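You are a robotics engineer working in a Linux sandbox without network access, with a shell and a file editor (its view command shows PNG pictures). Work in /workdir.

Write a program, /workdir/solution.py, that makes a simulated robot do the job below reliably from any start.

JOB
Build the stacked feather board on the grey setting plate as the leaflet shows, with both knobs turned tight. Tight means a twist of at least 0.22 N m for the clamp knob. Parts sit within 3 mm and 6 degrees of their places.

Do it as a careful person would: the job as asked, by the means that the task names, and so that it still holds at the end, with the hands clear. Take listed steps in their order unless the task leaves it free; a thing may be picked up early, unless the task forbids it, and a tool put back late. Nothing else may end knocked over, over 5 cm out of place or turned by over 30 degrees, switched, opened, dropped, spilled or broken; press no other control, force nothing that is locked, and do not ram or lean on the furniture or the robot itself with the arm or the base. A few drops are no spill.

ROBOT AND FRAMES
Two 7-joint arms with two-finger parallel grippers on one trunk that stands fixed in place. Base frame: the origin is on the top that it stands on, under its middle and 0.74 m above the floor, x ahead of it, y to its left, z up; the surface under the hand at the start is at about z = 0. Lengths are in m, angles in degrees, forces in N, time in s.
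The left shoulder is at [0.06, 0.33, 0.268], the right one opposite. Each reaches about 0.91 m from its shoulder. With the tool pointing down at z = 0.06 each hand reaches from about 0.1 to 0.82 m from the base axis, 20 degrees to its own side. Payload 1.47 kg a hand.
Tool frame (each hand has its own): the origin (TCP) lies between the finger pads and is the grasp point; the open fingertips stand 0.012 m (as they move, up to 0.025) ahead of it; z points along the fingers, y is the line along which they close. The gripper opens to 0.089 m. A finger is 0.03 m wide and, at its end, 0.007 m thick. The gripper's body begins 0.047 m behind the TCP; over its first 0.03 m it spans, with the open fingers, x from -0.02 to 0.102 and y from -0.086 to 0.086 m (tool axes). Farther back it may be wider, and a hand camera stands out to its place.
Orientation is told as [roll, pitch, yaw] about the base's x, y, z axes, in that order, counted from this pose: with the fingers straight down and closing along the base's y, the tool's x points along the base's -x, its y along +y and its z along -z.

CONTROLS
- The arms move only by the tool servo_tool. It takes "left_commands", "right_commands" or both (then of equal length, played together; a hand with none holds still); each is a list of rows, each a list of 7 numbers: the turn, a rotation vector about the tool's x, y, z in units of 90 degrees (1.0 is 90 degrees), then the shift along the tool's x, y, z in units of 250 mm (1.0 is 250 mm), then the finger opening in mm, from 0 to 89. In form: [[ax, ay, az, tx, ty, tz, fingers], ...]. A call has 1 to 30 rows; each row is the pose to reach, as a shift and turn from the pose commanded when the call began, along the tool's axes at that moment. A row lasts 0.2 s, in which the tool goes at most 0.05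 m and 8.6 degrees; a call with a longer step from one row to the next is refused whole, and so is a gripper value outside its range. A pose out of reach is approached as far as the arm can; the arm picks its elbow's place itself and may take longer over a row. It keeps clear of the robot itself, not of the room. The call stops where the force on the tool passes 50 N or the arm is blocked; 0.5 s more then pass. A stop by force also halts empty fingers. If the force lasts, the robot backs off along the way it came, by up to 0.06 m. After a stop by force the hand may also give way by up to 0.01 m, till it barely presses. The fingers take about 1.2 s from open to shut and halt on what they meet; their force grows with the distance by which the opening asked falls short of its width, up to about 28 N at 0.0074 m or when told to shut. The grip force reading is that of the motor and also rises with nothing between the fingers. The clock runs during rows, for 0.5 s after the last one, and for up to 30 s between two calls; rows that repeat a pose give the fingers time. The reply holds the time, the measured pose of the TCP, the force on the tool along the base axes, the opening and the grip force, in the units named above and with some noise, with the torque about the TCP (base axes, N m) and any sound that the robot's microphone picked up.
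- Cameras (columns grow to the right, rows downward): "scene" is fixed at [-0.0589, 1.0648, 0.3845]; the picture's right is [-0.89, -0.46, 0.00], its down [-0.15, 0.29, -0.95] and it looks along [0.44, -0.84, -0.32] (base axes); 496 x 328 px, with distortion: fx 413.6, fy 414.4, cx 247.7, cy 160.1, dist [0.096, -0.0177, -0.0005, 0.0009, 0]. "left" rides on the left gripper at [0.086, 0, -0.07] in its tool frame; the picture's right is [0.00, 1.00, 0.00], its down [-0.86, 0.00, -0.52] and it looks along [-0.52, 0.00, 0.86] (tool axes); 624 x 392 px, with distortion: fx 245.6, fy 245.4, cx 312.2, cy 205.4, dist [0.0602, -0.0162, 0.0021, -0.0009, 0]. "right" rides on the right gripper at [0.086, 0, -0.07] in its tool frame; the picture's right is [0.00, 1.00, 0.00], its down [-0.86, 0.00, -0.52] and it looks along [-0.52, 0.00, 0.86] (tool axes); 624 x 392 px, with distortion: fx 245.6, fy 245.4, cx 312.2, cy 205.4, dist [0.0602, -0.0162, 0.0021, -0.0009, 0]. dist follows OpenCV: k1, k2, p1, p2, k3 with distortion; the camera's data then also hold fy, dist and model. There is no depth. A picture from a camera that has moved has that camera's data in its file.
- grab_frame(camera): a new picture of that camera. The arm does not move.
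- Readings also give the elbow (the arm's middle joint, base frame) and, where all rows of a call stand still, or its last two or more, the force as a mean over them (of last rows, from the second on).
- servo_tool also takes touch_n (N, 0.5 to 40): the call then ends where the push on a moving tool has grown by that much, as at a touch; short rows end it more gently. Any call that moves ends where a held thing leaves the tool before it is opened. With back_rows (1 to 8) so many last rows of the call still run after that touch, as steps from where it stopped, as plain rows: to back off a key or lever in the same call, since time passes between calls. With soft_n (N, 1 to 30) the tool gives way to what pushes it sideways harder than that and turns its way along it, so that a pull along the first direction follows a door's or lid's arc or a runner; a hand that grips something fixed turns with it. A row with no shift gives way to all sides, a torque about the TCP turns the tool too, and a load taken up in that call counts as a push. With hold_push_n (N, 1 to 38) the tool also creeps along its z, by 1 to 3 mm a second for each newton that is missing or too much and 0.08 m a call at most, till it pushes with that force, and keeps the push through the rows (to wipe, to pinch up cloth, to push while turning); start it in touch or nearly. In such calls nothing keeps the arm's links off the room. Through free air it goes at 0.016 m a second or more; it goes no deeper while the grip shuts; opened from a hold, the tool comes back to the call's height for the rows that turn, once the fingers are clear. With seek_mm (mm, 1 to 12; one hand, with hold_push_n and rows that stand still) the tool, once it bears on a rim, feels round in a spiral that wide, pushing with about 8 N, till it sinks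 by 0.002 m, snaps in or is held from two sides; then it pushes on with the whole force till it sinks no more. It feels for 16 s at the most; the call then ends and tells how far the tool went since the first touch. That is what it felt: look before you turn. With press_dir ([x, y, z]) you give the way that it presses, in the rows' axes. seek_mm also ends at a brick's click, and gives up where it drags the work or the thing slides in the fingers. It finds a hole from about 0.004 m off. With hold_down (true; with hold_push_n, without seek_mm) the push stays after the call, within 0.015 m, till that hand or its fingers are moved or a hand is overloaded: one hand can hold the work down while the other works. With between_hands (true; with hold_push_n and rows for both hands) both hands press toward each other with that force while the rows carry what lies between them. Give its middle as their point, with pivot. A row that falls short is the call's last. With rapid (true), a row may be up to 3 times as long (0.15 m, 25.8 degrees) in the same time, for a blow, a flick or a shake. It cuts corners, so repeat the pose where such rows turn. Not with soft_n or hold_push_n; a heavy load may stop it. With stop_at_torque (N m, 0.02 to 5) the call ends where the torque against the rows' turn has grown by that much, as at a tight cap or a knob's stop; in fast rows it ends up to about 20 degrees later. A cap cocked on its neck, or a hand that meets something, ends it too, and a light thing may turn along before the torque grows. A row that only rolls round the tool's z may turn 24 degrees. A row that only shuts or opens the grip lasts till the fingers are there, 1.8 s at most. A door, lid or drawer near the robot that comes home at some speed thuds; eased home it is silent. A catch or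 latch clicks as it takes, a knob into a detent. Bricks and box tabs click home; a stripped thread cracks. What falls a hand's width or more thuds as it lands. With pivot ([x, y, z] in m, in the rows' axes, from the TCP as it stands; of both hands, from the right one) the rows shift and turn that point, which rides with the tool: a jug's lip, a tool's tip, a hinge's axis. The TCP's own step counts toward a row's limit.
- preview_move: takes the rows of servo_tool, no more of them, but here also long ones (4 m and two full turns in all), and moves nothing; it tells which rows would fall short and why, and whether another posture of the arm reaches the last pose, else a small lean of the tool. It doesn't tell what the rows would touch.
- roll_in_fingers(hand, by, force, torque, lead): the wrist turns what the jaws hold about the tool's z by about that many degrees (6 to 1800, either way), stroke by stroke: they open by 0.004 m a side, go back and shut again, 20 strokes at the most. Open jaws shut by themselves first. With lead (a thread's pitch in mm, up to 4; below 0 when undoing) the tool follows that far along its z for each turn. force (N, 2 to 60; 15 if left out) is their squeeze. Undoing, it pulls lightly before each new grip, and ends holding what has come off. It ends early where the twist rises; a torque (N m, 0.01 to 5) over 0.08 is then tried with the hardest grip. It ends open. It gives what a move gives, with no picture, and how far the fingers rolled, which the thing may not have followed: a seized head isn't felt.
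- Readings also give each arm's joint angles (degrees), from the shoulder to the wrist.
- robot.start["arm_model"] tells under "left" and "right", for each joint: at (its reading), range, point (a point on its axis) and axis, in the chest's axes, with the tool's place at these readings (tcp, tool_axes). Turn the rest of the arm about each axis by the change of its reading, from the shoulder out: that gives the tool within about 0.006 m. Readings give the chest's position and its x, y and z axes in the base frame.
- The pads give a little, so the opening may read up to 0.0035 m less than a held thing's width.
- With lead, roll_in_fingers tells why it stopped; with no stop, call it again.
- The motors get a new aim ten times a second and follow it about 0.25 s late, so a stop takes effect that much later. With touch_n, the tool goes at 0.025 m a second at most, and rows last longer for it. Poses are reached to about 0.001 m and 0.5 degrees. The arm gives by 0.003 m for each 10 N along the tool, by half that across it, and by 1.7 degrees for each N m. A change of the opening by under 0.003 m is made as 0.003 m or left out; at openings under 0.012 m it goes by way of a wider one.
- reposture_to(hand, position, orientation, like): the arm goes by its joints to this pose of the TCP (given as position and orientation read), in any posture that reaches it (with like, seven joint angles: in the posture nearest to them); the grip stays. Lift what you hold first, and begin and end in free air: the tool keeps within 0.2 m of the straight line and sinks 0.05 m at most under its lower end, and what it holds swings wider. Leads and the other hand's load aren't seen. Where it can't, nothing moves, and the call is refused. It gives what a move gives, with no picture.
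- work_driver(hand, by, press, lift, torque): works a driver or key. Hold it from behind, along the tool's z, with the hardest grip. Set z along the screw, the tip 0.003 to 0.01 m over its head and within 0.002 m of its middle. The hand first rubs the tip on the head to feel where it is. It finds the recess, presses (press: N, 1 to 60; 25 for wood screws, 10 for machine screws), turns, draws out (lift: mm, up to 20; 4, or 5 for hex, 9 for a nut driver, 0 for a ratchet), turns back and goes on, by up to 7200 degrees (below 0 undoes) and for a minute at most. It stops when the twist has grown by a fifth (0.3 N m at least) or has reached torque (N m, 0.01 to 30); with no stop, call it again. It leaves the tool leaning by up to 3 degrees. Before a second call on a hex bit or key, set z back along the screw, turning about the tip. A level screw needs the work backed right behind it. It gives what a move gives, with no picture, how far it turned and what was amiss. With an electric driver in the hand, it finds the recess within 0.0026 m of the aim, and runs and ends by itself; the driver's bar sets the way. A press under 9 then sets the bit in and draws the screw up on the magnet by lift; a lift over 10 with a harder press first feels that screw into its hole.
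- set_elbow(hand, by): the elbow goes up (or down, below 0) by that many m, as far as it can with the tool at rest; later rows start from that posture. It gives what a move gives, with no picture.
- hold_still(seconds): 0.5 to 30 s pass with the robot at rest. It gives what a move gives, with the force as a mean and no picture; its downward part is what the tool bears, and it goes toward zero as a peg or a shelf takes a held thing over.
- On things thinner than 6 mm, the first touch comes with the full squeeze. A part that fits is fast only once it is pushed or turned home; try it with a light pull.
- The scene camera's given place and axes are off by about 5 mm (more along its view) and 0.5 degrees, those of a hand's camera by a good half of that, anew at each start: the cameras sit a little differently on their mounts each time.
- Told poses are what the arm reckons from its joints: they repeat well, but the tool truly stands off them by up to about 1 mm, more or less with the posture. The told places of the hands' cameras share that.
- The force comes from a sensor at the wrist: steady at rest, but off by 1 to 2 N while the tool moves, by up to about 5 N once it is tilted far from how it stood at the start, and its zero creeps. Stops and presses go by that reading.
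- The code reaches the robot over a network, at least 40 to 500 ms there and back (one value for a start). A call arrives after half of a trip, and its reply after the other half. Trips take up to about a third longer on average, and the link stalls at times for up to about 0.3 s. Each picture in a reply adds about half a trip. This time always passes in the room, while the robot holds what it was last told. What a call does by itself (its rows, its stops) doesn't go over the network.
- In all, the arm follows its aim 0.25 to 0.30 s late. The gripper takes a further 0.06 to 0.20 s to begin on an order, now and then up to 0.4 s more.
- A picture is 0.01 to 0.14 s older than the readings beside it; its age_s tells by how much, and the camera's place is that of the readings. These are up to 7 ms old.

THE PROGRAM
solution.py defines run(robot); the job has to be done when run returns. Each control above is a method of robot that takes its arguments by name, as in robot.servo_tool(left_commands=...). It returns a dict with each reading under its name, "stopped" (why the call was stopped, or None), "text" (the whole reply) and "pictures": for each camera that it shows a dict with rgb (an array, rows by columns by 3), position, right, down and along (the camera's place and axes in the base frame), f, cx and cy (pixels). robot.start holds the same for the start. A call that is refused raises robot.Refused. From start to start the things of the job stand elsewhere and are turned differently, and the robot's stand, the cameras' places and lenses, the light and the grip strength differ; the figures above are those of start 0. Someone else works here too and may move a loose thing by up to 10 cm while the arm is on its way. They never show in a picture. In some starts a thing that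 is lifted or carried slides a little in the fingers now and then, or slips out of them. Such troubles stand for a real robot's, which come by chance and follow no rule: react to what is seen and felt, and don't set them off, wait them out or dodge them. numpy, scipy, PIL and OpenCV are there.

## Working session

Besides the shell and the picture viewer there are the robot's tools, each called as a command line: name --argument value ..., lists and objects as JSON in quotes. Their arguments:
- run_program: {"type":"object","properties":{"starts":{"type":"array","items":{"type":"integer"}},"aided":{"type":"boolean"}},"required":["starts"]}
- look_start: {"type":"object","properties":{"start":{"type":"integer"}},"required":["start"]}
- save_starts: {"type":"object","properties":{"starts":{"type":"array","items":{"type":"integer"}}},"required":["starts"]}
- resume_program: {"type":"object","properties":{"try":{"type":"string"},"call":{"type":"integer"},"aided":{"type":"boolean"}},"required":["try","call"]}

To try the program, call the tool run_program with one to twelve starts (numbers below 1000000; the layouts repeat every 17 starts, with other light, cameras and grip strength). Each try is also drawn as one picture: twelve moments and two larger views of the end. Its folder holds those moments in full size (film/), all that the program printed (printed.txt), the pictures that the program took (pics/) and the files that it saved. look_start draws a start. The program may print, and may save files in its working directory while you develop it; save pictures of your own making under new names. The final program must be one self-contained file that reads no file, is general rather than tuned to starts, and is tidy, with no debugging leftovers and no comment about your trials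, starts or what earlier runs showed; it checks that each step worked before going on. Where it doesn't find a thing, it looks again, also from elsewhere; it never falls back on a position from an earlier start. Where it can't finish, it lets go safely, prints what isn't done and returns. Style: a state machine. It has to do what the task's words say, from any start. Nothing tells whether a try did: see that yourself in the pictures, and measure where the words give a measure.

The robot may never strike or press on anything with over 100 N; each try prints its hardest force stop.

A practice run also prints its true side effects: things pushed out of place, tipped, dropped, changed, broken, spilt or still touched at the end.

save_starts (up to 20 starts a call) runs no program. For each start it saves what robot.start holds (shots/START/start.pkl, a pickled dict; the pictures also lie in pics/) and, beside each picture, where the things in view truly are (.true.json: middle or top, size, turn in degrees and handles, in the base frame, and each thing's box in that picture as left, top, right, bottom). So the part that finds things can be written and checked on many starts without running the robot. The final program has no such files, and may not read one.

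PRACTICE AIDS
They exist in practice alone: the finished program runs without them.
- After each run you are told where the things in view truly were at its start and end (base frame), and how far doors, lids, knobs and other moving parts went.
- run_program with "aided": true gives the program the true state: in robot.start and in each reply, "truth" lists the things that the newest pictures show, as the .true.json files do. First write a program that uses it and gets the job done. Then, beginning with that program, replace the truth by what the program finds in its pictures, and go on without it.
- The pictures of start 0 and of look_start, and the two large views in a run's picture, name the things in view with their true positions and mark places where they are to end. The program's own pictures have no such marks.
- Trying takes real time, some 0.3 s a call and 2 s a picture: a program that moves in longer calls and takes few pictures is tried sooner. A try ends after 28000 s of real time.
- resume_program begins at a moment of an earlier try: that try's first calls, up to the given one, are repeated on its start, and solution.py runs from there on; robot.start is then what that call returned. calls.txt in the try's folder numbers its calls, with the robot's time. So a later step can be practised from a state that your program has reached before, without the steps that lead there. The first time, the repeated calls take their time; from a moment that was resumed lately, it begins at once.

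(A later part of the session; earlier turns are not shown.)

```bash
cd /workdir; sed -n 1,400p src/g_job.py
```

```text
# ------------------------------------------------------------------ the job

Step = collections.namedtuple("Step", "shape tier x")
STEPS = [Step(BAR, 0, 0),
         Step(BODY, 0, 0), *[Step(FEATHER, 0, x) for x in POCKET_X], *[Step(SPACER, 0, x) for x in STUD_X],
         Step(BODY, 1, 0), *[Step(FEATHER, 1, x) for x in POCKET_X], *[Step(KNOB, 1, x) for x in STUD_X]]
TIER_Z = (9 * MM, 56 * MM)
STROKE, PITCH, TIGHT = 216, 1.25 * MM, 0.38  # a knob's turn per grip (degrees), its thread, its final twist (N m)
MOST_FAULTS, MOST_CHOICES, MOST_TOLL = 50, 200, 3.3

# How a part goes in: the heights over its seat (m) at which it enters and at which it is let go, the
# push (N) that tells of a miss, and the offsets (mm) at which it is tried.
Fitting = collections.namedtuple("Fitting", "mouth let_go force offsets")
FITTINGS = {
    BAR: Fitting(0.009, 0.0065, 2, [(0, y) for y in (0, 0, 0.5, -0.5, 1, -1)]),
    BODY: Fitting(None, 0.0005, 6, [(x, 0) for x in (0, 0.9, -0.9, 1.8, -1.8)]),
    FEATHER: Fitting(0.016, 0.0005, 2.5, [(0, 0), (0, 0), (0.7, 0), (-0.7, 0), (0, 0.7), (0, -0.7)]),
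    SPACER: Fitting(None, 0.0005, 6, [(0, 0)] * 3),
    KNOB: Fitting(None, 0.014, 6, [(0, 0), (1, 0), (-1, 0), (0, 1), (0, -1)]),
}

# Which arm takes which part in which hold, and where to; step is None when it is only put elsewhere.
Plan = collections.namedtuple("Plan", "arm part hold pick place target step")


class Job:
    """The state machine. Each state is a method that returns the next one; a Fault leads to `recover`."""

    def __init__(self, robot):
        self.robot = robot
        self.arms = [Arm(robot, "left"), Arm(robot, "right")]
        self.crew, self.views, self.parked = [], [], set()
        self.plate = self.bench = self.plan = self.in_hand = self.sighted = None
        self.placed, self.slack, self.handy, self.hints, self.sightings = {}, set(), set(), [], []
        self.setbacks, self.tries, self.faults, self.attempt = [], collections.Counter(), 0, 0

    def run(self, state):
        while state:
            debug_state(self, state)  #dbg
            try:
                state = state()
            except (Fault, self.robot.Refused) as fault:
                print(f"{state.__name__}: {fault}")
                self.faults += 1
                if self.plan:
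                    self.blame(fault)
                state = self.recover if self.bench and self.faults < MOST_FAULTS else self.give_up

    def blame(self, fault):
        """Notes the poses of the tool that had a part in a fault, so that later plans shun them."""
        arm, _, _, pick, place = self.plan[:5]
        if not isinstance(fault, OutOfReach):
            self.setbacks.append((arm, pick.goal, 1))
        elif self.in_hand is None:
            self.setbacks.append((arm, pick.goal, 3))
        else:
            self.setbacks += [(arm, pick.goal, 1.5), (arm, place.goal, 1.5)]

    # ---- where things belong

    @property
    def step(self):
        return next((step for step in STEPS if step not in self.placed or step in self.slack), None)

    def seat(self, step):
        """The pose in which a step's part belongs, from the measured poses of the parts under it."""
        def under(other):
            return self.placed[other].pose if other in self.placed else self.seat(other)

        if step.shape is BAR:
            return self.plate @ GROOVE
        if step.shape is FEATHER:
            return under(Step(BODY, step.tier, 0)) @ flat(step.x * MM, -49.15 * MM, 3 * MM)
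        on_body = 0 if step.shape is BODY else BODY.height
        return under(STEPS[0]) @ flat(step.x * MM, 0, TIER_Z[step.tier] + on_body)

    def mouth(self, step):
        """How high over its seat a step's part enters: the rim of its pocket, or the tips of the studs."""
        return FITTINGS[step.shape].mouth or GROOVE[2, 3] + STUD_TOP - self.seat(step)[2, 3]

    def finished_boxes(self):
        return [box for step in STEPS for box in Part(step.shape, self.seat(step)).boxes()]

    def askew(self):
        """Whether the top body has to be squared up before the next part goes on."""
        step = Step(BODY, self.step.tier, 0)
        if step not in self.placed or self.tries["squaring", step] >= 4 or Step(KNOB, 1, STUD_X[0]) in self.placed:
            return False
        slots = apply(inv(self.seat(step)) @ self.placed[step].pose, lift([(x, 0) for x in STUD_X], 0))
        return np.abs(slots[:, 1]).max() > (0.003 if self.step.shape is FEATHER else 0.0012)

    def in_seat(self, step, T):
        """Whether a part at T sits where it belongs; a body may lie anywhere along its slots."""
        off = inv(self.seat(step)) @ T
        play = (0.0025, 0.008 if step.shape is BODY else 0.0025, 0.0025)
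        turn = wrap(yaw_of(off), step.shape.period) if step.shape.period > 90 else 0
        return all(np.abs(off[:3, 3]) < play) and abs(turn) < 6 and off[2, 2] > 0.995

    def build_in(self, step, part):
        if step not in self.placed:
            self.bench.loose.remove(part)
            self.bench.built.append(part)
            self.placed[step], part.fallen = part, False

    def lose(self, part, where):
        """Forgets where a part is, and notes where to look for it."""
        for parts in (self.bench.loose, self.bench.built):
            parts[:] = [other for other in parts if other is not part]
        self.placed = {step: other for step, other in self.placed.items() if other is not part}
        self.hints.append((part.shape, where[:2, 3]))

    def holding(self):
        return abs(self.plan.arm.gap - self.plan.hold.width) < 4

    def check_grip(self):
        if not self.holding():
            raise Fault(f"the {self.plan.part.shape.name} is not between the fingers")

    # ---- getting about

    def planner(self, arm, but=None, others_parked=True, more=()):
        if self.bench:
            boxes = self.bench.boxes(but)
        else:
            boxes = [block(0, 0, 0, 3000, 3000, 200), block(980, 0, 0, 1000, 3000, 480)]
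        for other in self.arms:
            if other is not arm:
                boxes = boxes + other.chain.column(65) + [TRUNK]
                if not others_parked:
                    T, links = other.chain.balls(other.joints)
                    boxes += [(pose(ball[:3]), np.zeros(3), ball[3])
                              for ball in [*links, *carried(T, hand_balls(89))] if ball[3] > 0.012]
        return Planner(arm.chain, boxes + list(more))

    def travel(self, arm, joints, goal, make_room=True):
        """Takes an arm by its joints to a posture, after parking the other one."""
        for other in self.arms:
            if make_room and other is not arm and other not in self.parked:
                self.park(other)
        balls, held = hand_balls(round(arm.opening)), None
        if self.in_hand is not None and arm is self.plan.arm:
            held = self.plan.part
            balls = np.vstack([balls, load_balls(held.shape, self.in_hand)])
        planner = self.planner(arm, held, others_parked=False)
        for detours in range(3):
            if stops := planner.route(arm.joints, joints, balls, detours):
                self.parked.discard(arm)
                with contextlib.suppress(self.robot.Refused):
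                    for stop in stops[:-1]:
                        arm.reposture(stop, arm.chain.forward(stop)[0])
                    return arm.reposture(joints, goal)
                print("   refused", arm.hand, arm.joints.round(), [stop.round() for stop in stops])  #dbg
        raise OutOfReach(f"the {arm.hand} arm has no clear route")

    def park(self, arm):
        bearing = np.copysign(52, arm.chain.base[1])
        goal = flat(*arm.chain.base, 0.3, bearing) @ flat(0.42, 0, 0, 180) @ DOWN
        self.travel(arm, arm.chain.posture(goal, 0), goal, make_room=False)
        self.parked.add(arm)

    def look_from(self, arm, x, y, z, yaw):
        """A view from this place, or None where the arm cannot get there."""
        goal = flat(x, y, z, yaw) @ DOWN
        planner = self.planner(arm)
        joints = planner.stance(goal)[0] if planner.hand_gap(goal, hand_balls(89)) > 0.01 else None
        if joints is None:
            return None
        try:
            self.travel(arm, joints, goal)
        except OutOfReach:
            return None
        if arm.opening < 89:
            arm.set_fingers(89)
        return arm.look()

    def look_at(self, place, arm, yaws=None, height=0.13, back=0.02):
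        """A view of a place from the first of these sides that the arm can get to, or None."""
        for yaw in yaws or yaw_of(arm.aim @ DOWN) + np.array([0, 40, -40, 90, -90, 180]):
            if view := self.look_from(arm, *(flat(*place, height, yaw) @ flat(-back, 0))[:3, 3], yaw):
                return view
        return None

    def look_round(self, place, height, back):
        """Views of a place from three sides, as far as an arm gets there."""
        views = []
        for arm in sorted(self.crew, key=lambda arm: norm(arm.chain.base - place) + 0.2 * (arm in self.parked)):
            out = place - arm.chain.base
            for side in np.degrees(np.arctan2(out[1], out[0])) + np.array([60, 180, 300]):
                view = (self.look_at(place, arm, [side, side + 35, side - 35], height, back)
                        or self.look_at(place, arm, [side, side + 35, side - 35], height + 0.07, back - 0.04))
                views += [view] if view else []
            if len(views) > 1:
                break
        return views

    # ---- making plans

    def toll(self, arm, goal):
        """How much has gone wrong for an arm at or near a pose of its tool."""
        return sum(weight * np.exp(-(norm(T[:3, 3] - goal[:3, 3]) / 0.03) ** 2)
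                   * (0.2 + np.exp(-(norm(turn_of(inv(T) @ goal)) / 12) ** 2))
                   for other, T, weight in self.setbacks if other is arm)

    def reach(self, planner, arm, goal, opening, least=0.003):
        return planner.reach(goal, opening, least) if self.toll(arm, goal) < MOST_TOLL else None

    def placings(self, arm, step):
        """For each hold with which the arm can fit the step's part: hold, reach and target."""
        planner, seat, found = self.planner(arm), self.seat(step), []
        wrist = -arm.chain.wrist_sense * STROKE / 2 if step.shape is KNOB else 0
        known = {}
        for hold in FITTING_HOLDS[step.shape]:
            options = []
            for turn in range(0, 360, 36 if step.shape is KNOB else step.shape.period or 30):
                target = seat @ flat(0, 0, 0, turn)
                goal = raised(target, FITTINGS[step.shape].let_go) @ hold.frame
                key = (goal.round(5) + 0.0).tobytes()
                if key not in known:
                    known[key] = self.reach(planner, arm, goal, hold.width + 6, 0.0015)
                if known[key]:
                    cost = abs(known[key].joints[6] - wrist) / 90 + self.toll(arm, goal)
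                    options.append((cost, turn, known[key], target))
            if options:
                found.append((hold, *min(options)[2:]))
        return found

    def fitting_plan(self, step, parts, placings, strained):
        """The best way to take one of the parts straight to its seat, or None."""
        plans = []
        for part, arm in itertools.product(parts, placings):
            planner = self.planner(arm, part)
            for hold, place, target in placings[arm]:
                pick = not part.fallen and self.reach(planner, arm, part.pose @ hold.frame, hold.opening)
                if pick and pick.strained <= strained:
                    cost = (hold.cost + self.toll(arm, pick.goal) + self.toll(arm, place.goal) + (arm in self.parked)
                            + max(0, 1 - pick.gap / 0.01) + 1.5 * place.strained
                            + abs(pick.joints[6] - place.joints[6]) / 500)
                    plans.append((cost, Plan(arm, part, hold, pick, place, target, step)))
        return min(plans, key=lambda pair: pair[0])[1] if plans else None

    def picks(self, part, holds, strained, more=()):
        """The ways to lift a part from where it lies, the handiest first: cost, arm, hold and reach."""
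        planners = {arm: self.planner(arm, part, more=more) for arm in self.crew}
        ways = [(hold.cost + self.toll(arm, part.pose @ hold.frame), arm, hold) for arm in self.crew for hold in holds]
        for cost, arm, hold in sorted(ways, key=lambda way: way[0]):
            pick = self.reach(planners[arm], arm, part.pose @ hold.frame, hold.opening)
            if pick and pick.strained <= strained:
                yield cost + 3 * max(0, 1 - pick.gap / 0.012), arm, hold, pick

    def shifting_plan(self, part, holds, strained, takers, lying=np.eye(4)):
        """A way to lay the part where one of the takers, pairs of arm and hold, gets it with ease; or None."""
        def easy(arm, goal, opening, least):
            reach = self.reach(planners[arm], arm, goal, opening, least)
            return reach if reach and not reach.strained else None

        picks = sorted(itertools.islice(self.picks(part, holds, strained), 8), key=lambda way: way[0])
        planners = {arm: self.planner(arm, part, more=self.finished_boxes()) for arm in self.crew}
        room, skin = planners[self.crew[0]].room_and_foot, SKINS[part.shape][:, :4] * (1, 1, 1, 0)
        for spot, yaw in itertools.product(self.bench.free_spots(part)[:120:3] if picks else (), range(0, 360, 30)):
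            target = flat(*spot, yaw)
            if room.gap(carried(target @ lying, skin)) > 0.015 and any(
                    easy(arm, target @ lying @ hold.frame, hold.opening, 0.004 if part.fallen else 0.01)
                    for arm, hold in takers):
                for _, arm, hold, pick in picks:
                    if place := easy(arm, target @ hold.landing, hold.opening, 0.003):
                        return Plan(arm, part, hold, pick, place, target @ lying, None)
        return None

    def aside_plan(self, part, strained):
        """A way to put an upright part where it is easy to get at, or None."""
        takers = [(self.crew[0], FITTING_HOLDS[part.shape][0])]
        return self.shifting_plan(part, SHIFTING_HOLDS[part.shape], strained, takers)

    def righting_plan(self, part, strained):
        """A way to turn a fallen part nearer to upright, or else to lay it where that can be done; or None."""
        for lying, holds in fallen_holds(part):
            if upright(part.shape, lying):
                lying, onward, then = np.eye(4), None, FITTING_HOLDS[part.shape][:2]
            else:
                onward, then = next(fallen_holds(Part(part.shape, lying)), (lying, []))
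            takers = [(arm, hold) for hold in sorted(then, key=lambda hold: hold.cost)[:2] for arm in self.crew]
            if not np.array_equal(onward, lying) and (plan := self.shifting_plan(part, holds, strained, takers, lying)):
                return plan
        return None

    def pinching_plan(self, part):
        """A way to get a part that no proper hold reaches out onto the open table, or None."""
        lying = flat(*-part.middle[:2], -part.floor) @ part.pose
        holds = pinches(part, lying)
        takers = [(arm, hold) for hold in sorted(holds, key=lambda hold: hold.cost)[:1] for arm in self.crew]
        return self.shifting_plan(part, holds, True, takers, lying)

    def clearing_plan(self):
        """A way to right a fallen part, or to shift one that the board would make hard to get at; or None."""
        for part, strained in itertools.product(self.bench.loose, (False, True)):
            if part in self.handy or self.tries["clearing", part] >= 3:
                continue
            picks = self.picks(part, SHIFTING_HOLDS[part.shape], strained, self.finished_boxes())
            if not part.fallen and (part.shape is BAR or any(pick.gap > 0.006 for *_, pick in picks)):
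                self.handy.add(part)
                continue
            plan = (self.righting_plan if part.fallen else self.aside_plan)(part, strained)
            if strained and not plan:
                plan = self.pinching_plan(part)
            self.tries["clearing", part] += bool(plan or strained)
            if plan:
                return plan
        return None

    def freeing_plan(self, parts):
        """A way to shift a neighbour that keeps the fingers from these parts, or None."""
        skin = np.vstack([apply(part.pose, SKINS[part.shape][:, :3]) for part in parts])
        for other in self.bench.loose:
            near = Solids(other.boxes()).gap(np.column_stack([skin, np.zeros(len(skin))])) < 0.03
            if near and not (other.fallen or other in parts or self.tries["freeing", other]):
                self.tries["freeing", other] += 1
                if plan := self.aside_plan(other, False) or self.aside_plan(other, True):
                    return plan
        return None

    def go_down_on(self, step, T, holds, wrist):
        """Brings open fingers down around a part that is built in, as if it lay at T."""
        part, options = self.placed[step], []
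        for arm, hold in itertools.product(self.crew, holds):
            if reach := self.reach(self.planner(arm, part), arm, T @ hold.frame, hold.opening):
                cost = (hold.cost + self.toll(arm, reach.goal) + (arm in self.parked) + 2 * reach.strained
                        + abs(reach.joints[6] - arm.chain.wrist_sense * wrist) / 90)
                options.append((cost, Plan(arm, part, hold, reach, reach, T, step)))
        if not options:
            raise Fault(f"the {part.shape.name} on the board cannot be reached")
        self.plan = min(options, key=lambda pair: pair[0])[1]
        arm, _, hold, reach = self.plan[:4]
        self.travel(arm, reach.joints, reach.hover)
        arm.set_fingers(hold.opening)
        arm.glide(raised(reach.goal, 0.025))
        if arm.feel(reach.goal, 3):
            raise Fault(f"the fingers met something beside the {part.shape.name}")

    # ---- states: getting to know the bench

    def seek_plate(self):
        left, right = self.arms
        for arm, y, yaw in ((left, 0.17, 0), (left, 0.5, 0), (left, 0.3, 90), (right, -0.2, -20), (left, 0.62, 90)):
            view = self.look_from(arm, 0.3, y, 0.26, yaw)
            self.plate = best_of(detect(view, PLATE, ahead_of(view), 0.3), 0) if view else None
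            if self.plate is not None:
                self.views.append((arm, view))
                return self.survey
        raise Fault("the setting plate is not in sight")

    def survey(self):
        """Each arm that reaches the plate looks over its side of the bench and checks its camera on the plate."""
        x, y = self.plate[:2, 3]
        crew = [arm for arm in self.arms if norm(arm.chain.base - (x, y)) < 0.7]
        stations = [(y + dy, np.copysign(90, dy)) for dy in (0.3, 0.13, 0.01, -0.1, -0.27, -0.44)]
        for arm in crew:
            views = [self.look_from(arm, 0.34, station, 0.26, yaw) for station, yaw in stations
                     if arm is min(crew, key=lambda other: abs(other.chain.base[1] - station))]
            self.views += [(arm, view) for view in views if view]
            views = [self.look_from(arm, x + dx, y + dy, z, yaw) for dx, dy, z, yaw in (
                (0, -0.05, 0.2, -90), (0.03, 0, 0.15, 180), (0, 0.04, 0.17, 90), (0.03, -0.02, 0.2, 20),
                (0.02, -0.16, 0.18, 90))]
            views = [view for view in views if view] + [view for owner, view in self.views
                                                        if owner is arm and apart(view.camera, self.plate) < 0.3]
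            mount, plate, match = calibrate(views, self.plate)
            pickle.dump([dict(rgb=v.rgb.astype(np.uint8), f=v.focal[0], fy=v.focal[1], cx=v.centre[0], cy=v.centre[1], dist=v.dist, tool=v.tool, mount=v.mount.copy()) for v in views], open(f"cal_{arm.hand}.pkl", "wb"))  #dbg
            print("calibrated", arm.hand, len(views), mount[:3, 3] / MM, plate[:2, 3] / MM, "%.2f %.2f" % (yaw_of(plate), match))  #dbg
            if match > 0.7:
                arm.mount[:], self.plate = mount, plate
                self.crew.append(arm)
        pickle.dump([dict(rgb=v.rgb.astype(np.uint8), f=v.focal[0], fy=v.focal[1], cx=v.centre[0], cy=v.centre[1], dist=v.dist, tool=v.tool, mount=v.mount.copy()) for _, v in self.views], open("survey.pkl", "wb"))  #dbg
        if not self.crew:
            raise Fault("the setting plate cannot be measured")
        feet = [TRUNK] + [box for arm in self.arms for box in arm.chain.column()]
        self.bench = Bench([view for _, view in self.views], self.plate, feet)
        print(dict(collections.Counter(part.shape.name for part in self.bench.loose)))  #dbg
        return self.choose

    def search(self):
        """Has the whole bench looked over for the next step's part."""
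        self.tries["search", self.step] += 1
        if self.tries["search", self.step] > 2:
            print(f"No {self.step.shape.name} is to be found.")
            return self.give_up
        self.sightings = []
        self.hints += [(self.step.shape, np.array([x, self.plate[1, 3] + dy]))
                       for dy in (-0.66, 0.44, -0.44, 0.22, -0.22, 0) for x in (0.22, 0.45)]
        return self.choose

    def hunt(self):
        """Looks round a place where a missing part may have got to; what was sighted before in vain counts less."""
        shape, place = self.hints.pop()
        views = self.look_round(place, 0.2, 0)
        for view in views:
            self.bench.update(view, place, 0.18)
            debug_save(self, view, "hunt", shape=shape.name, place=place)  #dbg
        finds = self.bench.find_fallen(views, shape, place, 0.18, self.seat(self.step))
        T = best_of([(T, match - 0.15 * sum(apart(T, other) < 0.015 for other in self.sightings))
```

```bash
cd /workdir; sed -n 400,800p src/g_job.py
```

```text
        T = best_of([(T, match - 0.15 * sum(apart(T, other) < 0.015 for other in self.sightings))
                     for T, match in finds], 0.35)
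        if T is None:
            return self.choose
        self.hints.append((shape, place))
        self.sightings.append(T)
        self.sighted = Part(shape, T, fallen=True)
        return self.examine

    def examine(self):
        """Sees from close by how a fallen part lies; it may after all be in its seat."""
        part, step = self.sighted, self.step
        middle = part.middle
        self.bench.loose.append(part)
        views = self.look_round(middle[:2], middle[2] + 0.12, 0.07)
        self.bench.loose.remove(part)
        T = best_of(self.bench.find_fallen(views, part.shape, middle[:2], 0.06, self.seat(step),
                                           [(*middle[:2], part.floor)]), 0.2)
        part.pose = part.pose if T is None else T
        [debug_save(self, view, "examine", shape=part.shape.name, held=part.pose) for view in views]  #dbg
        print("   lies", apply(part.pose, SKINS[part.shape][:, :3]).mean(0) / MM, -part.pose[2, :3], [(t["centre"], t["tilt"]) for t in self.robot.truth or [] if norm(np.array(t["centre"]) - middle) < 0.03])  #dbg
        self.bench.loose.append(part)
        if step.shape is part.shape is not KNOB and self.in_seat(step, part.pose):
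            self.build_in(step, part)
            part.pose = self.seat(step)
        return self.choose

    # ---- states: fetching a part

    def choose(self):
        """Picks the part, the arm and the hold for the next step, or for a part that has to be shifted first."""
        step, self.plan = self.step, None
        self.hints = [(shape, place) for shape, place in self.hints if self.bench.lacks(shape)]
        self.tries["choice"] += 1
        if step is None:
            return self.finish
        if self.tries["choice"] > MOST_CHOICES:
            return self.give_up
        if self.hints:
            return self.hunt
        if step in self.slack:
            return self.regain_knob
        self.plan = self.clearing_plan()
        if self.plan:
            return self.approach
        if self.askew():
            return self.square_up
        parts = [part for part in self.bench.loose if part.shape is step.shape]
        if not parts:
            return self.search
        placings = {arm: self.placings(arm, step) for arm in self.crew}
        fitters = [(arm, hold) for arm in self.crew for hold, _, _ in placings[arm]]
        for strained in (False, True) if fitters else ():
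            self.plan = self.plan or self.fitting_plan(step, parts, placings, strained)
            for part in [part for part in parts if not part.fallen]:
                self.plan = self.plan or self.shifting_plan(part, SHIFTING_HOLDS[part.shape], strained, fitters)
        self.plan = self.plan or self.freeing_plan(parts)
        for part in parts if fitters else ():
            self.plan = self.plan or self.pinching_plan(part)
        if not self.plan:
            for part in parts if fitters else ():
                self.lose(part, part.pose)
            self.setbacks = [(arm, T, weight / 2) for arm, T, weight in self.setbacks]
            self.faults += 6
            raise Fault(f"no {step.shape.name} can be brought to its seat")
        return self.approach

    def approach(self):
        """Looks at the part from above; it or its neighbours may have been moved since they were last seen."""
        arm, part, hold, pick, place = self.plan[:5]
        print("  ", self.plan.step and self.plan.step[1:], "fallen" * part.fallen, part.shape.name, (part.pose[:2, 3] / MM).round(), arm.hand, pick.joints.round(), "gap", round(pick.gap / MM), "lean", round(tilt_of(pick.goal)), round(tilt_of(place.goal)), "strained" * int(pick.strained), "place strained" * int(place.strained))  #dbg
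        view = self.look_at(part.pose[:2, 3], arm) if tilt_of(pick.goal) > 30 and not part.fallen else None
        self.travel(arm, pick.joints, pick.hover)
        if not arm.can_reach(place.hover):
            self.setbacks.append((arm, place.goal, 3))
            self.plan = None
            raise Fault(f"the {arm.hand} arm could not bring the {part.shape.name} to its place")
        arm.set_fingers(hold.opening)
        view = view or arm.look()
        debug_save(self, view, "approach", held=part.pose, shape=part.shape.name)  #dbg
        shown = self.bench.update(view, part.pose[:2, 3])
        if part in self.bench.loose and not (part.fallen or part in shown):
            arm.glide(raised(pick.goal, 0.07))
            shown = self.bench.update(arm.look(), part.pose[:2, 3])
        if part not in (self.bench.loose if part.fallen else shown):
            self.lose(part, part.pose)
            raise Fault(f"the {part.shape.name} is not where it was")
        pick = self.planner(arm, part).reach(part.pose @ hold.frame, hold.opening, 0.001)
        if not pick:
            raise Fault(f"there is no room to take the {part.shape.name} this way")
        self.plan = self.plan._replace(pick=pick)
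        return self.take

    def take(self):
        """Goes down, makes sure from close by that the part is still there, grips and lifts it."""
        arm, part, hold, pick = self.plan[:4]
        if not arm.can_glide(pick.goal):
            raise OutOfReach(f"the {part.shape.name} is out of reach this way")
        self.tries["taking", part] += 1
        arm.glide(pick.hover)
        arm.glide(raised(pick.goal, 0.03))
        if not part.fallen:
            view = arm.look()
            close = self.bench.refit(view, part, (2, 2, 0, 0, 0, 2 if part.shape.period else 0))
            d = inv(part.pose) @ close.pose; print("   close", d[:2, 3] / MM, "%.1f" % yaw_of(d), "%.2f %.2f" % close[1:])  #dbg
            debug_save(self, view, "close", held=close.pose, shape=part.shape.name)  #dbg
            if close.seen > 0.3 and (close.match < 0.35 or apart(close.pose, part.pose) > 0.003):
                raise Fault(f"the {part.shape.name} has been moved")
        if arm.feel(pick.goal, 4):
            raise Fault(f"the fingers met something beside the {part.shape.name}")
        arm.set_fingers(0)
        print("   gap %.1f" % arm.gap, hold.width, hold.exact, (arm.pose[:3, 3] - pick.goal[:3, 3]) / MM)  #dbg
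        if not hold.exact:
            hold.width = round(np.clip(arm.gap, 7, hold.width + 2))
        self.check_grip()
        self.tries["taking", part] = 0
        self.in_hand = inv(raised(pick.goal, arm.pose[2, 3] - pick.goal[2, 3])) @ part.pose
        arm.rise(pick.hover[2, 3])
        return self.carry

    def carry(self):
        arm, place = self.plan.arm, self.plan.place
        self.check_grip()
        self.travel(arm, place.joints, place.hover)
        self.check_grip()
        self.attempt = 0
        return self.line_up if self.plan.step else self.set_down

    def set_down(self):
        """Puts the held part on the table and sees whether it stands there."""
        arm, part, hold, _, place, target, _ = self.plan
        arm.glide(raised(place.goal, 0.03))
        arm.feel(place.goal, 3)
        print("   set down", (arm.pose[:3, 3] - place.goal[:3, 3]) / MM, bool(arm.stopped), "gap %.1f" % arm.gap)  #dbg
        debug_look(self, arm, "landing") if part.fallen else 0  #dbg
        arm.set_fingers(hold.opening)
        part.pose, self.in_hand = target, None
        arm.rise(place.hover[2, 3])
        if not upright(part.shape, target):
            self.lose(part, target)
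            return self.choose
        part.pose, part.fallen = flat(*target[:2, 3], 0, yaw_of(target)), False
        view = self.look_at(target[:2, 3], arm) or arm.look()
        debug_save(self, view, "down", held=part.pose, shape=part.shape.name)  #dbg
        if part not in self.bench.update(view, target[:2, 3]):
            self.lose(part, target)
            if self.bench.lacks(part.shape):
                raise Fault(f"the {part.shape.name} does not stand where it was put")
        return self.choose

    # ---- states: fitting a part

    def line_up(self):
        """Holds the part over its seat and measures both in one picture."""
        arm, part, _, _, _, target, step = self.plan
        if self.attempt == len(FITTINGS[part.shape].offsets):
            raise Fault(f"the {part.shape.name} does not go in")
        over = raised(target, self.mouth(step) + 0.012) @ inv(self.in_hand)
        if self.attempt:
            arm.glide(over)
        elif arm.feel(over, 4):
            raise Fault(f"the {part.shape.name} met something above its seat")
        self.check_grip()
        view = arm.look()
        part.pose = view.tool @ self.in_hand
        base = self.placed[Step(BODY, step.tier, 0)] if step.shape is FEATHER else self.bench.plate
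        found = self.bench.refit(view, base, (2, 2, 1.5, 0, 0, 1) if step.shape is FEATHER else (1, 1, 1, 0, 0, 0.2))
        d = inv(base.pose) @ found.pose; print("   base", d[:3, 3] / MM, "%.1f" % yaw_of(d), "%.2f %.2f" % found[1:], end="")  #dbg
        guess, seen = raised(part.pose, found.pose[2, 3] - base.pose[2, 3]), self.bench.masked(view, part)
        held = fit([(seen, edges) for edges in silhouette(view, part.shape, guess)], guess,
                   (3, 1, 0, 0, 0, 0), (12, 8, 5, 3, 2.5), inv(self.in_hand))
        shift = self.in_hand[:3, :3] @ (inv(guess) @ held.pose)[:3, 3]
        print("   held", shift[:2] / MM, "%.2f %.2f" % held[1:])  #dbg
        debug_save(self, view, "lineup", held=held.pose, base=found.pose)  #dbg
        if (held.match < 0.35 or not -0.003 < shift[0] < 0.0019) and self.tries["grip", step] < 3:
            self.tries["grip", step] += 1
            raise Fault(f"the {part.shape.name} has slid in the fingers")
        self.sighted = found.pose @ inv(base.pose) @ target @ inv(guess) @ part.pose
        self.in_hand = self.in_hand @ inv(guess) @ held.pose
        return self.enter

    def enter(self):
        """Tries the part's leading end in the mouth of its seat, with a light touch; the bar goes in end first."""
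        arm, part, hold, _, _, _, step = self.plan
        fitting = FITTINGS[part.shape]
        side = np.sign(hold.frame[0, 3]) * (part.shape is BAR)
        lead = np.array([0.095 * side, 0.0065 * (part.shape is FEATHER), 0])
        dip = pose(lead * 0.98, (0, 2 * side, 0)) @ inv(pose(lead)) if side else np.eye(4)
        mouth = self.sighted @ flat(*np.array(fitting.offsets[self.attempt]) * MM, self.mouth(step))
        goal, point = mouth @ dip @ inv(self.in_hand), apply(self.in_hand, lead)
        before = arm.force
        touched = (arm.settle(raised(goal, 0.0018), point, 0.25 * MM)
                   or arm.feel(raised(arm.aim, -0.006), fitting.force, 0.0013)
                   or arm.force[2] - before[2] > 0.3 * fitting.force)
        print("   enter", fitting.offsets[self.attempt], arm.miss(goal, point) / MM, arm.force - before, touched)  #dbg
        if part.shape is BAR and not touched:
            arm.glide(arm.aim @ self.in_hand @ flat(side * 0.0023, 0) @ inv(self.in_hand), 0.001)
            touched = arm.feel(mouth @ flat(side * 0.0003, 0, -0.0022) @ inv(self.in_hand), 5, 0.001)
            print("   level", touched, arm.force - before)  #dbg
        if part.shape is SPACER and touched:
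            arm.servo([arm.aim] * 2, hold_push_n=6, seek_mm=4)
            print(arm.text[-300:])  #dbg
            touched = arm.pose[2, 3] > goal[2, 3] - 0.003
        self.attempt += 1
        return self.line_up if touched else self.start_thread if part.shape is KNOB else self.lower

    def lower(self):
        """Lowers the part to its seat and lets go; one that binds on the way is drawn out for another try."""
        arm, part, hold, _, place, _, step = self.plan
        fitting = FITTINGS[part.shape]
        goal = raised(self.sighted, fitting.let_go) @ inv(self.in_hand)
        touched = arm.feel(raised(arm.aim, goal[2, 3] - arm.pose[2, 3]), fitting.force + 2)
        print("   lowered", (arm.pose[:3, 3] - goal[:3, 3]) / MM, arm.force, bool(arm.stopped)) if arm.stopped else 0  #dbg
        self.check_grip()
        if touched and arm.pose[2, 3] > goal[2, 3] + 0.0015:
            arm.rise(goal[2, 3] + self.mouth(step) + 0.005)
            return self.line_up
        arm.set_fingers(hold.width + 6)
        self.in_hand = None
        self.build_in(step, part)
        arm.glide(raised(arm.aim, 0.02), 0.01)
        arm.rise(place.hover[2, 3])
        return self.check

    def square_up(self):
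        """Shuts the jaws on the back rail of the top body, which draws it to the middle of its slots."""
        step = Step(BODY, self.step.tier, 0)
        self.tries["squaring", step] += 1
        self.go_down_on(step, self.seat(step), [hold for hold in FITTING_HOLDS[BODY] if hold.frame[1, 3] > 0], 0)
        arm, _, hold, reach = self.plan[:4]
        arm.settle(reach.goal, np.zeros(3), 0.3 * MM)
        arm.set_fingers(0)
        print("   squared", arm.hand, arm.gap, arm.force)  #dbg
        arm.set_fingers(hold.width + 8)
        arm.rise(reach.hover[2, 3])
        return self.check

    def check(self):
        """Sees whether the part lies in its seat, and where the body under it has got to."""
        arm, part, _, _, _, _, step = self.plan
        view = arm.look()
        plate = self.bench.refit(view, self.bench.plate, (1.5, 1.5, 1.5, 0, 0, 0.4))
        view.tool = self.plate @ inv(plate.pose) @ view.tool
        for other in dict.fromkeys([Step(BODY, step.tier, 0), step] if step.shape is not BAR else [step]):
            if other == step:
                part.pose = self.seat(step)
            found = self.bench.refit(view, self.placed[other], (2, 2, 0, 0, 0, 2 if other.shape.period > 90 else 0))
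            d = inv(self.seat(other)) @ found.pose; print("   check", other.shape.name, d[:2, 3] / MM, "%.1f" % yaw_of(d), "%.2f %.2f" % found[1:], end="")  #dbg
            self.placed[other].pose = found.pose
        print()  #dbg
        debug_save(self, view, "check", held=part.pose, shape=part.shape.name)  #dbg
        if found.seen > 0.25 and not (found.match > (0.2 if part.shape is KNOB else 0.4) and self.in_seat(step, found.pose)):
            if part.shape is KNOB:
                self.slack.add(step)
            elif self.tries["squaring", step] == 0:
                self.lose(part, part.pose)
            raise Fault(f"the {part.shape.name} is not in its seat")
        return self.choose

    # ---- states: turning a knob

    def start_thread(self):
        """Sets the knob on the thread and turns it on a little."""
        arm, part, hold, _, _, _, step = self.plan
        if not arm.feel(raised(arm.aim, -0.008), 3, 0.002):
            raise Fault("the knob does not meet its thread")
        print("   knob z %.1f" % ((arm.pose @ self.in_hand)[2, 3] / MM), arm.joints)  #dbg
        arm.twist((arm.pose @ self.in_hand)[:2, 3], STROKE / 2, 8, PITCH)
        self.check_grip()
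        part.pose, self.in_hand = arm.pose @ self.in_hand, None
        self.build_in(step, part)
        self.slack.add(step)
        arm.set_fingers(hold.opening)
        return self.find_axis

    def regain_knob(self):
        self.go_down_on(self.step, self.placed[self.step].pose, FITTING_HOLDS[KNOB], 0)
        return self.find_axis

    def find_axis(self):
        """Sees the knob's brass ring from two sides and centres the open hand on it."""
        arm, part = self.plan[:2]
        views = [arm.look()]
        arm.roll(-STROKE / 2)
        views.append(arm.look())
        found = fit([(view, KNOB_RING) for view in views], part.pose, (2, 2, 2, 0, 0, 0), (9, 7, 5, 3, 2))
        print("   axis", (found.pose[:3, 3] - part.pose[:3, 3]) / MM, found.pose[:3, 3] / MM, "%.2f" % found.match)  #dbg
        debug_save(self, views[0], "axis", held=found.pose)  #dbg
        if found.match < 0.3:
            raise Fault("the knob is not seen on its stud")
        part.pose = found.pose
        arm.settle(pose(found.pose[:3, 3] - apply(arm.aim, inv(self.plan.hold.frame)[:3, 3])) @ arm.aim,
                   np.zeros(3), 0.25 * MM)
        self.attempt = 0
        return self.screw

    def screw(self):
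        """One stroke on the knob, which ends early where the twist grows."""
        arm, part, hold = self.plan[:3]
        self.attempt += 1
        if self.attempt > 16:
            raise Fault("the knob does not get tight")
        idle, start = arm.moment[2], arm.aim
        arm.set_fingers(0)
        self.check_grip()
        force = arm.force  #dbg
        arm.twist(arm.aim[:2, 3], STROKE, 8, PITCH, stop_at_torque=0.12)
        print("   stroke", arm.force - force, "%.2f" % arm.moment[2], round(arm.joints[6]), bool(arm.stopped)) if arm.stopped or self.attempt == 2 else 0  #dbg
        for _ in range(10 if arm.stopped else 0):
            arm.twist(arm.aim[:2, 3], 4, 1.5, 0)
            print("   %.2f" % (arm.moment[2] - idle), end="")  #dbg
            if arm.moment[2] - idle > TIGHT:
                self.slack.remove(self.plan.step)
                break
        part.pose = arm.aim @ inv(hold.frame)
        arm.set_fingers(hold.opening)
        if self.plan.step in self.slack:
            arm.roll(-36 * round((yaw_of(start) - yaw_of(arm.aim) + 18) % 360 / 36 - 0.5))
            return self.screw
        print("  z %.1f" % (part.pose[2, 3] / MM))  #dbg
        arm.rise(self.plan.place.hover[2, 3])
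        return self.check

    # ---- states: when something has gone wrong, and the end

    def recover(self):
        """Brings the hand up and looks. A part that it still holds is put back where it came from;
        one that could not be taken twice is examined, as it may not be standing upright."""
        if not self.plan:
            return self.choose
        arm, part, hold, pick = self.plan[:4]
        debug_look(self, arm, "recover")  #dbg
        if self.in_hand is not None and not self.holding():
            self.lose(part, arm.pose)
            self.in_hand = None
        elif self.in_hand is None and part.fallen:
            self.lose(part, part.pose)
        if self.in_hand is None and arm.opening < hold.width:
            arm.set_fingers(min(max(arm.gap + 10, hold.opening), 89))
        arm.rise(HOVER)
        if self.in_hand is None:
            self.bench.update(arm.look(), arm.pose[:2, 3], 0.16)
            self.plan = None
            if self.tries["taking", part] > 1 and part in self.bench.loose:
                self.bench.loose.remove(part)
                self.sighted = Part(part.shape, part.pose, fallen=True)
                return self.examine
            return self.choose
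        self.plan = self.plan._replace(place=pick, target=pick.goal @ inv(hold.frame), step=None)
        return self.carry

    def give_up(self):
        """Sets down what is still held, draws the hand clear and says what is left to do."""
        with contextlib.suppress(Fault, self.robot.Refused):
            if self.plan:
                arm = self.plan.arm
                if self.in_hand is not None and self.holding():
                    arm.feel(raised(arm.aim, -(arm.pose @ self.in_hand)[2, 3]), 3)
                arm.set_fingers(min(arm.gap + 12, 89))
                arm.rise(HOVER)
        print("Not done:", ", ".join(step.shape.name for step in STEPS if step not in self.placed or step in self.slack))

    def finish(self):
        for arm in self.crew:
            if arm not in self.parked:
                self.park(arm)
        print("The feather board is built.")


def run(robot):
    job = Job(robot)
    job.run(job.seek_plate)
```

```bash
cd /workdir; cat dev/x27.py; echo ------; cat dev/lib.py; echo -----; cat dev/debug.py; echo ----; cat dev/e3.py; cat build.py
```

```text
from lib import *
w=[w for w in views('036_start47') if w['tag']=='check'][0]; v=w['view']; j=state('036_start47',62); B=j.bench
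B.built=[Part(BAR,w['held'])]; B.loose=[Part(SN[n],T) for n,T in w['loose']]
r=[x for x in views('036_start47') if x['tag']=='recover'][0]; u=r['view']
print('tool change',(inv(u.tool)@v.tool)[:3,3]*1000,turn_of(inv(u.tool)@v.tool))
ims=[]
for sp,re in (((1.5,1.5,1.5,0,0,0.4),(5,3,2,1.5)),((1.5,1.5,1.5,0,0,0.4),(3,2,1.5)),((1,1,0.5,0,0,0.3),(5,3,2,1.5))):
    f=B.refit(u,B.plate,sp,reaches=re); print((inv(B.plate.pose)@f.pose)[:3,3]*1000,f[1:])
    ims.append(overlay(B.masked(u,B.plate),[(apply(f.pose,plate_edges(u,f.pose)[:,:3]),(0,0,255))],2.2,(190,40,440,290),mask=True))
f=B.refit(u,Part(BAR,j.plate@GROOVE),(2,2,0,0,0,2)); print('bar',(inv(j.plate@GROOVE)@f.pose)[:3,3]*1000,f[1:])
sheet(ims[:2],2)
p=Part(BAR,j.plate@GROOVE); B.built=[p]; ims=[]
for vv in (u,v):
    f=B.refit(vv,p,(2,2,0,0,0,2)); print('bar',(inv(j.plate@GROOVE)@f.pose)[:3,3]*1000,f[1:])
    m=B.masked(vv,p)
    for crop in ((290,65,340,115),(290,240,340,290)): ims.append(overlay(m,[(apply(f.pose,BAR.edges[:,:3]),(0,0,255)),(apply(p.pose,BAR.edges[:,:3]),(0,255,0))],6,crop,mask=True))
sheet(ims,4)
v.tool=u.tool; ims=[]
for re in ((5,3,2,1.5),(3,3,2,1.5)):
    f=B.refit(v,B.plate,(1.5,1.5,1.5,0,0,0.4),reaches=re); print((inv(B.plate.pose)@f.pose)[:3,3]*1000,f[1:])
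    ims.append(overlay(B.masked(v,B.plate),[(apply(f.pose,plate_edges(u,f.pose)[:,:3]),(0,0,255))],2.6,(190,40,440,290),mask=True))
sheet(ims,2)
------
import glob,pickle,json,time,sys
exec(''.join(open(f).read() for f in sorted(glob.glob('/workdir/src/[a-z]_*.py'))))
np.set_printoptions(precision=3,suppress=True,linewidth=170)
def load(f): return pickle.load(open(f,'rb'))
_a=np.radians(31.1); CAM=np.eye(4); CAM[:3,:3]=np.array([[0,1,0],[-np.cos(_a),0,-np.sin(_a)],[-np.sin(_a),0,np.cos(_a)]]).T; CAM[:3,3]=[0.086,0,-0.07]
def mkview(p,g=88.8): return View(p,camera_frame(p)@inv(CAM),CAM,g)
OFF={'feather':(-0.008,-0.0115),'feather board body':(0,-0.007),'clamp knob':(0.002,0),'spacer':(0,0),'mitre bar':(0,0)}
SH={'feather':FEATHER,'feather board body':BODY,'clamp knob':KNOB,'spacer':SPACER,'mitre bar':BAR}
def true_pose(t): return flat(t['centre'][0],t['centre'][1],t['foot_top_z'][0],t['yaw'])@flat(-OFF[t['name']][0],-OFF[t['name']][1])
def overlay(v,items,k=2.0,crop=None,mask=False,gamma=1.0):
    im=v.rgb[...,::-1].copy()
    if mask: im[v.hidden]=im[v.hidden]*0.7+[40,0,40]
    im=cv2.resize((255*(im/255)**gamma).clip(0,255).astype(np.uint8),None,fx=k,fy=k,interpolation=cv2.INTER_CUBIC)
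    for P,col in items:
        for u in v.project(P): cv2.circle(im,tuple(int(x) for x in ((u+0.5)*k-0.5)*16),12,col,-1,cv2.LINE_AA,4)
    if crop: im=im[int(crop[1]*k):int(crop[3]*k),int(crop[0]*k):int(crop[2]*k)]
    return im[::-1,::-1]
def sheet(ims,n,name='a'):
    ims=list(ims)
    while len(ims)%n: ims.append(ims[0]*0)
    cv2.imwrite(f'/workdir/v/{name}.png',np.vstack([np.hstack(ims[i:i+n]) for i in range(0,len(ims),n)]))
class Fake:
    def __init__(s,start): s.start=start
def survey(s):
    d=load(sorted(glob.glob(f'/workdir/runs/00[789]_start{s}/survey.pkl'))[-1])
    arms={h:Arm(Fake(d['start']),h) for h in ('left','right')}
    truth={}
    for w in d['views']:
        arms[w['hand']].pose=w['pose']; w['view']=arms[w['hand']].view_of(w['pic'])
    for t in sum([w['truth'] or [] for w in d['views']],list(d['start'].get('truth',[]))):
        truth[(t['name'],tuple(np.round(t['centre'],3)))]=t
    return d,arms,list(truth.values())
SN={s.name:s for s in (PLATE,BAR,BODY,FEATHER,SPACER,KNOB)}
def views(run):
    L=load(sorted(glob.glob(f"/workdir/runs/{run}*/views.pkl"),key=len)[0])
    for w in L:
        w['view']=View(dict(rgb=w['rgb'],f=w['focal'][0],fy=w['focal'][1],cx=w['centre'][0],cy=w['centre'][1],dist=w['dist']),w['tool'],w['mount'],w['gap'])
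    return L
def show(w,k=1.25,crop=None,gamma=0.8,mask=False):
    sh=SN[w['shape']] if 'shape' in w else STEPS[w['step']].shape; it=[]
    if 'held' in w: it.append((apply(w['held'],sh.edges[:,:3]),(0,0,255)))
    elif w['in_hand'] is not None: it.append((apply(w['tool']@w['in_hand'],sh.edges[:,:3]),(0,255,255)))
    if 'base' in w: it.append((apply(w['base'],(BODY if sh is FEATHER else PLATE).edges[:,:3]),(255,0,0)))
    im=np.ascontiguousarray(overlay(w['view'],it,k,crop,mask,gamma)); cv2.putText(im,f"{w['tag']} s{w['step']} c{w['call']}",(5,15),0,0.5,(255,255,255)); return im
def state(run,call):
    class U(pickle.Unpickler):
        def persistent_load(s,k): return None if k=='robot' else SN[k[6:]] if k.startswith('shape:') else globals()[k[6:]]
    j=U(open(sorted(glob.glob(f"/workdir/runs/{run}*/state_{call}.pkl"),key=len)[0],'rb')).load()[0]
    j.bench.feet=[TRUNK]+[b for a in j.arms for b in a.chain.column()]; j.handy=getattr(j,'handy',set()); j.sightings=[]; return j
def pic(run,pat,mount=None,gap=88):
    out=[]
    for f in sorted(glob.glob(f'/workdir/runs/{run}*/pics/{pat}.png')):
        p=json.load(open(f[:-4]+'.json')); p['rgb']=cv2.imread(f)[...,::-1]; out.append((f,mkview(p,gap)))
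    return out
def benchmap(b,extra=(),k=700):
    im=np.full((int(0.85*k),int(1.7*k),3),255,np.uint8)
    px=lambda P: np.stack([(0.9-P[...,1])*k,(0.85-P[...,0])*k],-1).round().astype(np.int32)
    u=px(b.cells[b.bare]); ok=(u[:,0]>=0)&(u[:,0]<im.shape[1])&(u[:,1]>=0)&(u[:,1]<im.shape[0]); 
    for q in u[ok]: cv2.circle(im,tuple(map(int,q)),2,(190,220,235),-1)
    for boxes,col in ((b.fixtures,(0,0,255)),([x for p in b.loose for x in p.boxes()],(0,120,0)),([x for p in b.built for x in p.boxes()],(200,0,0))):
        for box in boxes: cv2.polylines(im,[cv2.convexHull(px(corners_of(box)))],True,col,1)
    for P in extra: cv2.circle(im,tuple(map(int,px(np.array(P)))),5,(255,0,255),2)
    return im
Part.fallen=False
def find_plate(views): return best_of([p for v in views for p in detect(v,PLATE,ahead_of(v),0.3)],0)
-----


import pickle, os, sys, traceback
np.set_printoptions(precision=2, suppress=True, linewidth=200)
CALLS = [0]; SAVED = []; STOP_AT = globals().get('STOP_AT')
SHAPES = {s.name: s for s in (PLATE, BAR, BODY, FEATHER, SPACER, KNOB)}
Shape.__reduce__ = lambda s: (shape_named, (s.name,))
def shape_named(n): return SHAPES[n]
class Counting:
    def __init__(s, r): s.r = r; s.start = r.start; s.Refused = r.Refused; s.last = r.start; s.truth = None
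    def __getattr__(s, n):
        f = getattr(s.r, n)
        def g(**k):
            out = f(**k)
            CALLS[0] += 1
            if 't' in out: s.last = out
            if out.get('truth'): s.truth = out['truth']
            return out
        return g
class P(pickle.Pickler):
    def persistent_id(s, o):
        if isinstance(o, Counting): return 'robot'
        if isinstance(o, Shape): return 'shape:' + o.name
        if isinstance(o, type) and globals().get(o.__name__) is o and o.__module__ == Job.__module__: return 'class:' + o.__name__
def debug_state(job, state):
    n = state.__name__
    if n in ('choose', 'line_up', 'start_thread') or n.startswith('recover'):
        if n != 'line_up': print(f'[{n} call {CALLS[0]} t {job.robot.last["t"]:.0f}]')
        v = job.views; job.views = []
        with open(f'state_{CALLS[0]}.pkl', 'wb') as f: P(f).dump((job, n, CALLS[0]))
        job.views = v
    if CALLS[0] > globals().get('CAP', 1500): raise SystemExit
    if STOP_AT and n == 'choose' and len(job.placed) >= STOP_AT: raise SystemExit
def debug_save(job, view, tag, **more):
    SAVED.append(dict(tag=tag, call=CALLS[0], step=STEPS.index(job.step) if job.step else -1, rgb=view.rgb.astype(np.uint8), focal=view.focal, centre=view.centre, dist=view.dist, tool=view.tool, mount=view.mount.copy(), gap=job.plan.arm.gap if job.plan else 89,
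        in_hand=job.in_hand, target=job.plan.target if job.plan else None, built=[(p.shape.name, p.pose) for p in job.bench.built], loose=[(p.shape.name, p.pose) for p in job.bench.loose], plate=job.plate, truth=job.robot.truth, **more))
def debug_look(job, arm, tag, **more):
    debug_save(job, arm.look(), tag, shape=job.plan.part.shape.name, **more)
def run(robot):
    robot = Counting(robot)
    sys.stdout = open('log.txt', 'w', buffering=1)
    try:
        if globals().get('RESUME'):
            class U(pickle.Unpickler):
                def persistent_load(s, k): return robot if k == 'robot' else SHAPES[k[6:]] if k.startswith('shape:') else globals()[k[6:]]
            import io, base64, zlib
            job, n, CALLS[0] = U(io.BytesIO(zlib.decompress(base64.b64decode(RESUME)))).load()
            job.run(getattr(job, globals().get('RESUME_STATE') or n))
        else:
            job = Job(robot); job.run(job.seek_plate)
    except SystemExit: pass
    except Exception: traceback.print_exc(file=sys.stdout)
    pickle.dump(SAVED, open('views.pkl', 'wb'))
    sys.stdout = sys.__stdout__
----

# practice only: lets go of some parts on their way, to exercise the recovery
_carry = Job.carry; DROPPED = set(); RNG = []
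def carry(self):
    arm, part, hold, pick, place, _, step = self.plan
    if not RNG: RNG.append(np.random.default_rng(int(abs(self.plate[0, 3] * 1e7)) % 100003))
    rng = RNG[0]
    if step and step not in DROPPED:
        DROPPED.add(step)
        if rng.random() < {FEATHER: 0.12, SPACER: 0.4, KNOB: 0.45, BODY: 0.3, BAR: 0.4}[part.shape]:
            f = rng.uniform(0, 1); j = pick.joints + f * (place.joints - pick.joints)
            self.travel(arm, j, arm.chain.forward(j)[0])
            arm.opening = float(hold.width + 8)
            with contextlib.suppress(Fault): arm.servo([arm.aim] * 2)
            print("DROP", part.shape.name, step[1:], "%.2f" % f, arm.pose[:3, 3] - self.plate[:3, 3])
            raise Fault("test drop")
    return _carry(self)
Job.carry = carry
"""build.py final | dev [stop=N] [resume=RUN:CALL] [state=NAME] [extra=FILE]"""
import glob,sys,base64,zlib,os
src=''.join(open(f).read() for f in sorted(glob.glob('/workdir/src/[a-z]_*.py')))
opt=dict(a.split('=') for a in sys.argv[2:])
if sys.argv[1]=='final':
    src=''.join(l for l in src.splitlines(True) if not l.rstrip().endswith('#dbg'))
else:
    if 'stop' in opt: src+=f"\nSTOP_AT={opt['stop']}\n"
    if 'cap' in opt: src+=f"\nCAP={opt['cap']}\n"
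    if 'state' in opt: src+=f"\nRESUME_STATE={opt['state']!r}\n"
    if 'resume' in opt:
        r,c=opt['resume'].split(':'); f=min(glob.glob(f"/workdir/runs/{r}*/state_{c}.pkl"),key=len)
        src+='\nRESUME=%r\n'%base64.b64encode(zlib.compress(open(f,'rb').read(),9)).decode()
    src+=open('/workdir/dev/debug.py').read()
    if 'extra' in opt: src+=open(opt['extra']).read()
open('/workdir/solution.py','w').write(src); compile(src,'solution.py','exec'); print(len(src.splitlines()),'lines')
```

```bash
cd /workdir; cat fl lg; ./fl 036 | cut -c1-260 | head -90
```

```text
#!/bin/bash
# fault summary of a run
for d in $(ls -d /workdir/runs/$1 2>/dev/null || ls -d /workdir/runs/$1*); do echo "== ${d##*/}"; grep -E "^[a-z_]+: |Not done|built|Error|^No " $d/log.txt | sed 's/(stopped[^:]*: /(/; s/; the commanded.*//' | cut -c1-${W:-130} | awk '{if(!($0 in n))o[++k]=$0; n[$0]++} END{for(i=1;i<=k;i++)print "  " n[o[i]] "x " o[i]}'; done
#!/bin/bash
# lg RUN [grep -v patterns]
for d in $(ls -d /workdir/runs/$1 2>/dev/null || ls -d /workdir/runs/$1*); do echo "== $d"; grep -v -e "^   see " -e "^   plate" ${2:+-E -e "$2"} $d/log.txt | sed 's/  */ /g; s/\[ /[/g' | cut -c1-${W:-140}; done
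== 036_start38
  4x carry: test drop
  1x take: the feather has been moved
  1x No feather is to be found.
  1x Not done: feather, knob, knob
== 036_start39
  2x carry: test drop
  1x approach: the left arm has no clear route
  1x The feather board is built.
== 036_start40
  1x line_up: the mitre bar does not go in
  3x carry: test drop
  1x approach: the right arm could not bring the feather to its place
  1x set_down: the spacer does not stand where it was put
  1x No feather is to be found.
  1x Not done: feather, knob, knob
== 036_start41
  6x carry: test drop
  1x take: the spacer has been moved
  1x take: the feather is not between the fingers
  2x approach: the knob is not where it was
  1x take: the knob has been moved
  1x The feather board is built.
== 036_start42
  3x carry: test drop
  1x take: the feather is not between the fingers
  7x choose: no feather can be brought to its seat
  1x Not done: feather, knob, knob
== 036_start43
  5x carry: test drop
  3x line_up: the feather does not go in
  2x carry: the left arm was stopped (the held thing left the tool
  2x take: the left hand was stopped (the held thing left the tool
  1x No feather is to be found.
  1x Not done: feather, knob, knob
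== 036_start44
  2x carry: test drop
  2x set_down: the left hand fell short
  1x take: the feather is not between the fingers
  3x take: the feather is out of reach this way
  1x The feather board is built.
== 036_start45
  6x carry: test drop
  1x The feather board is built.
== 036_start46
  2x approach: the right arm could not bring the feather to its place
  1x take: the spacer has been moved
  1x take: the feather is out of reach this way
  1x The feather board is built.
== 036_start47
  1x check: the mitre bar is not in its seat
  3x approach: the mitre bar is not where it was
  1x examine: the left arm was stopped (the force on the tool passed its limit at 60 N (the readings are from after the stop)
  1x approach: the left arm was stopped (the force on the tool passed its limit at 66 N (the readings are from after the stop)
  1x take: the mitre bar is not between the fingers
  1x No mitre bar is to be found.
  1x Not done: mitre bar, body, feather, feather, feather, feather, feather, spacer, spacer, body, feather, feather, feather, feather, 
== 036_start48
  3x carry: test drop
  1x The feather board is built.
== 036_start49
  1x carry: test drop
  17x line_up: the feather does not go in
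  1x approach: the right arm has no clear route
  1x take: the feather has been moved
  2x line_up: the feather has slid in the fingers
  1x approach: the left arm has no clear route
```

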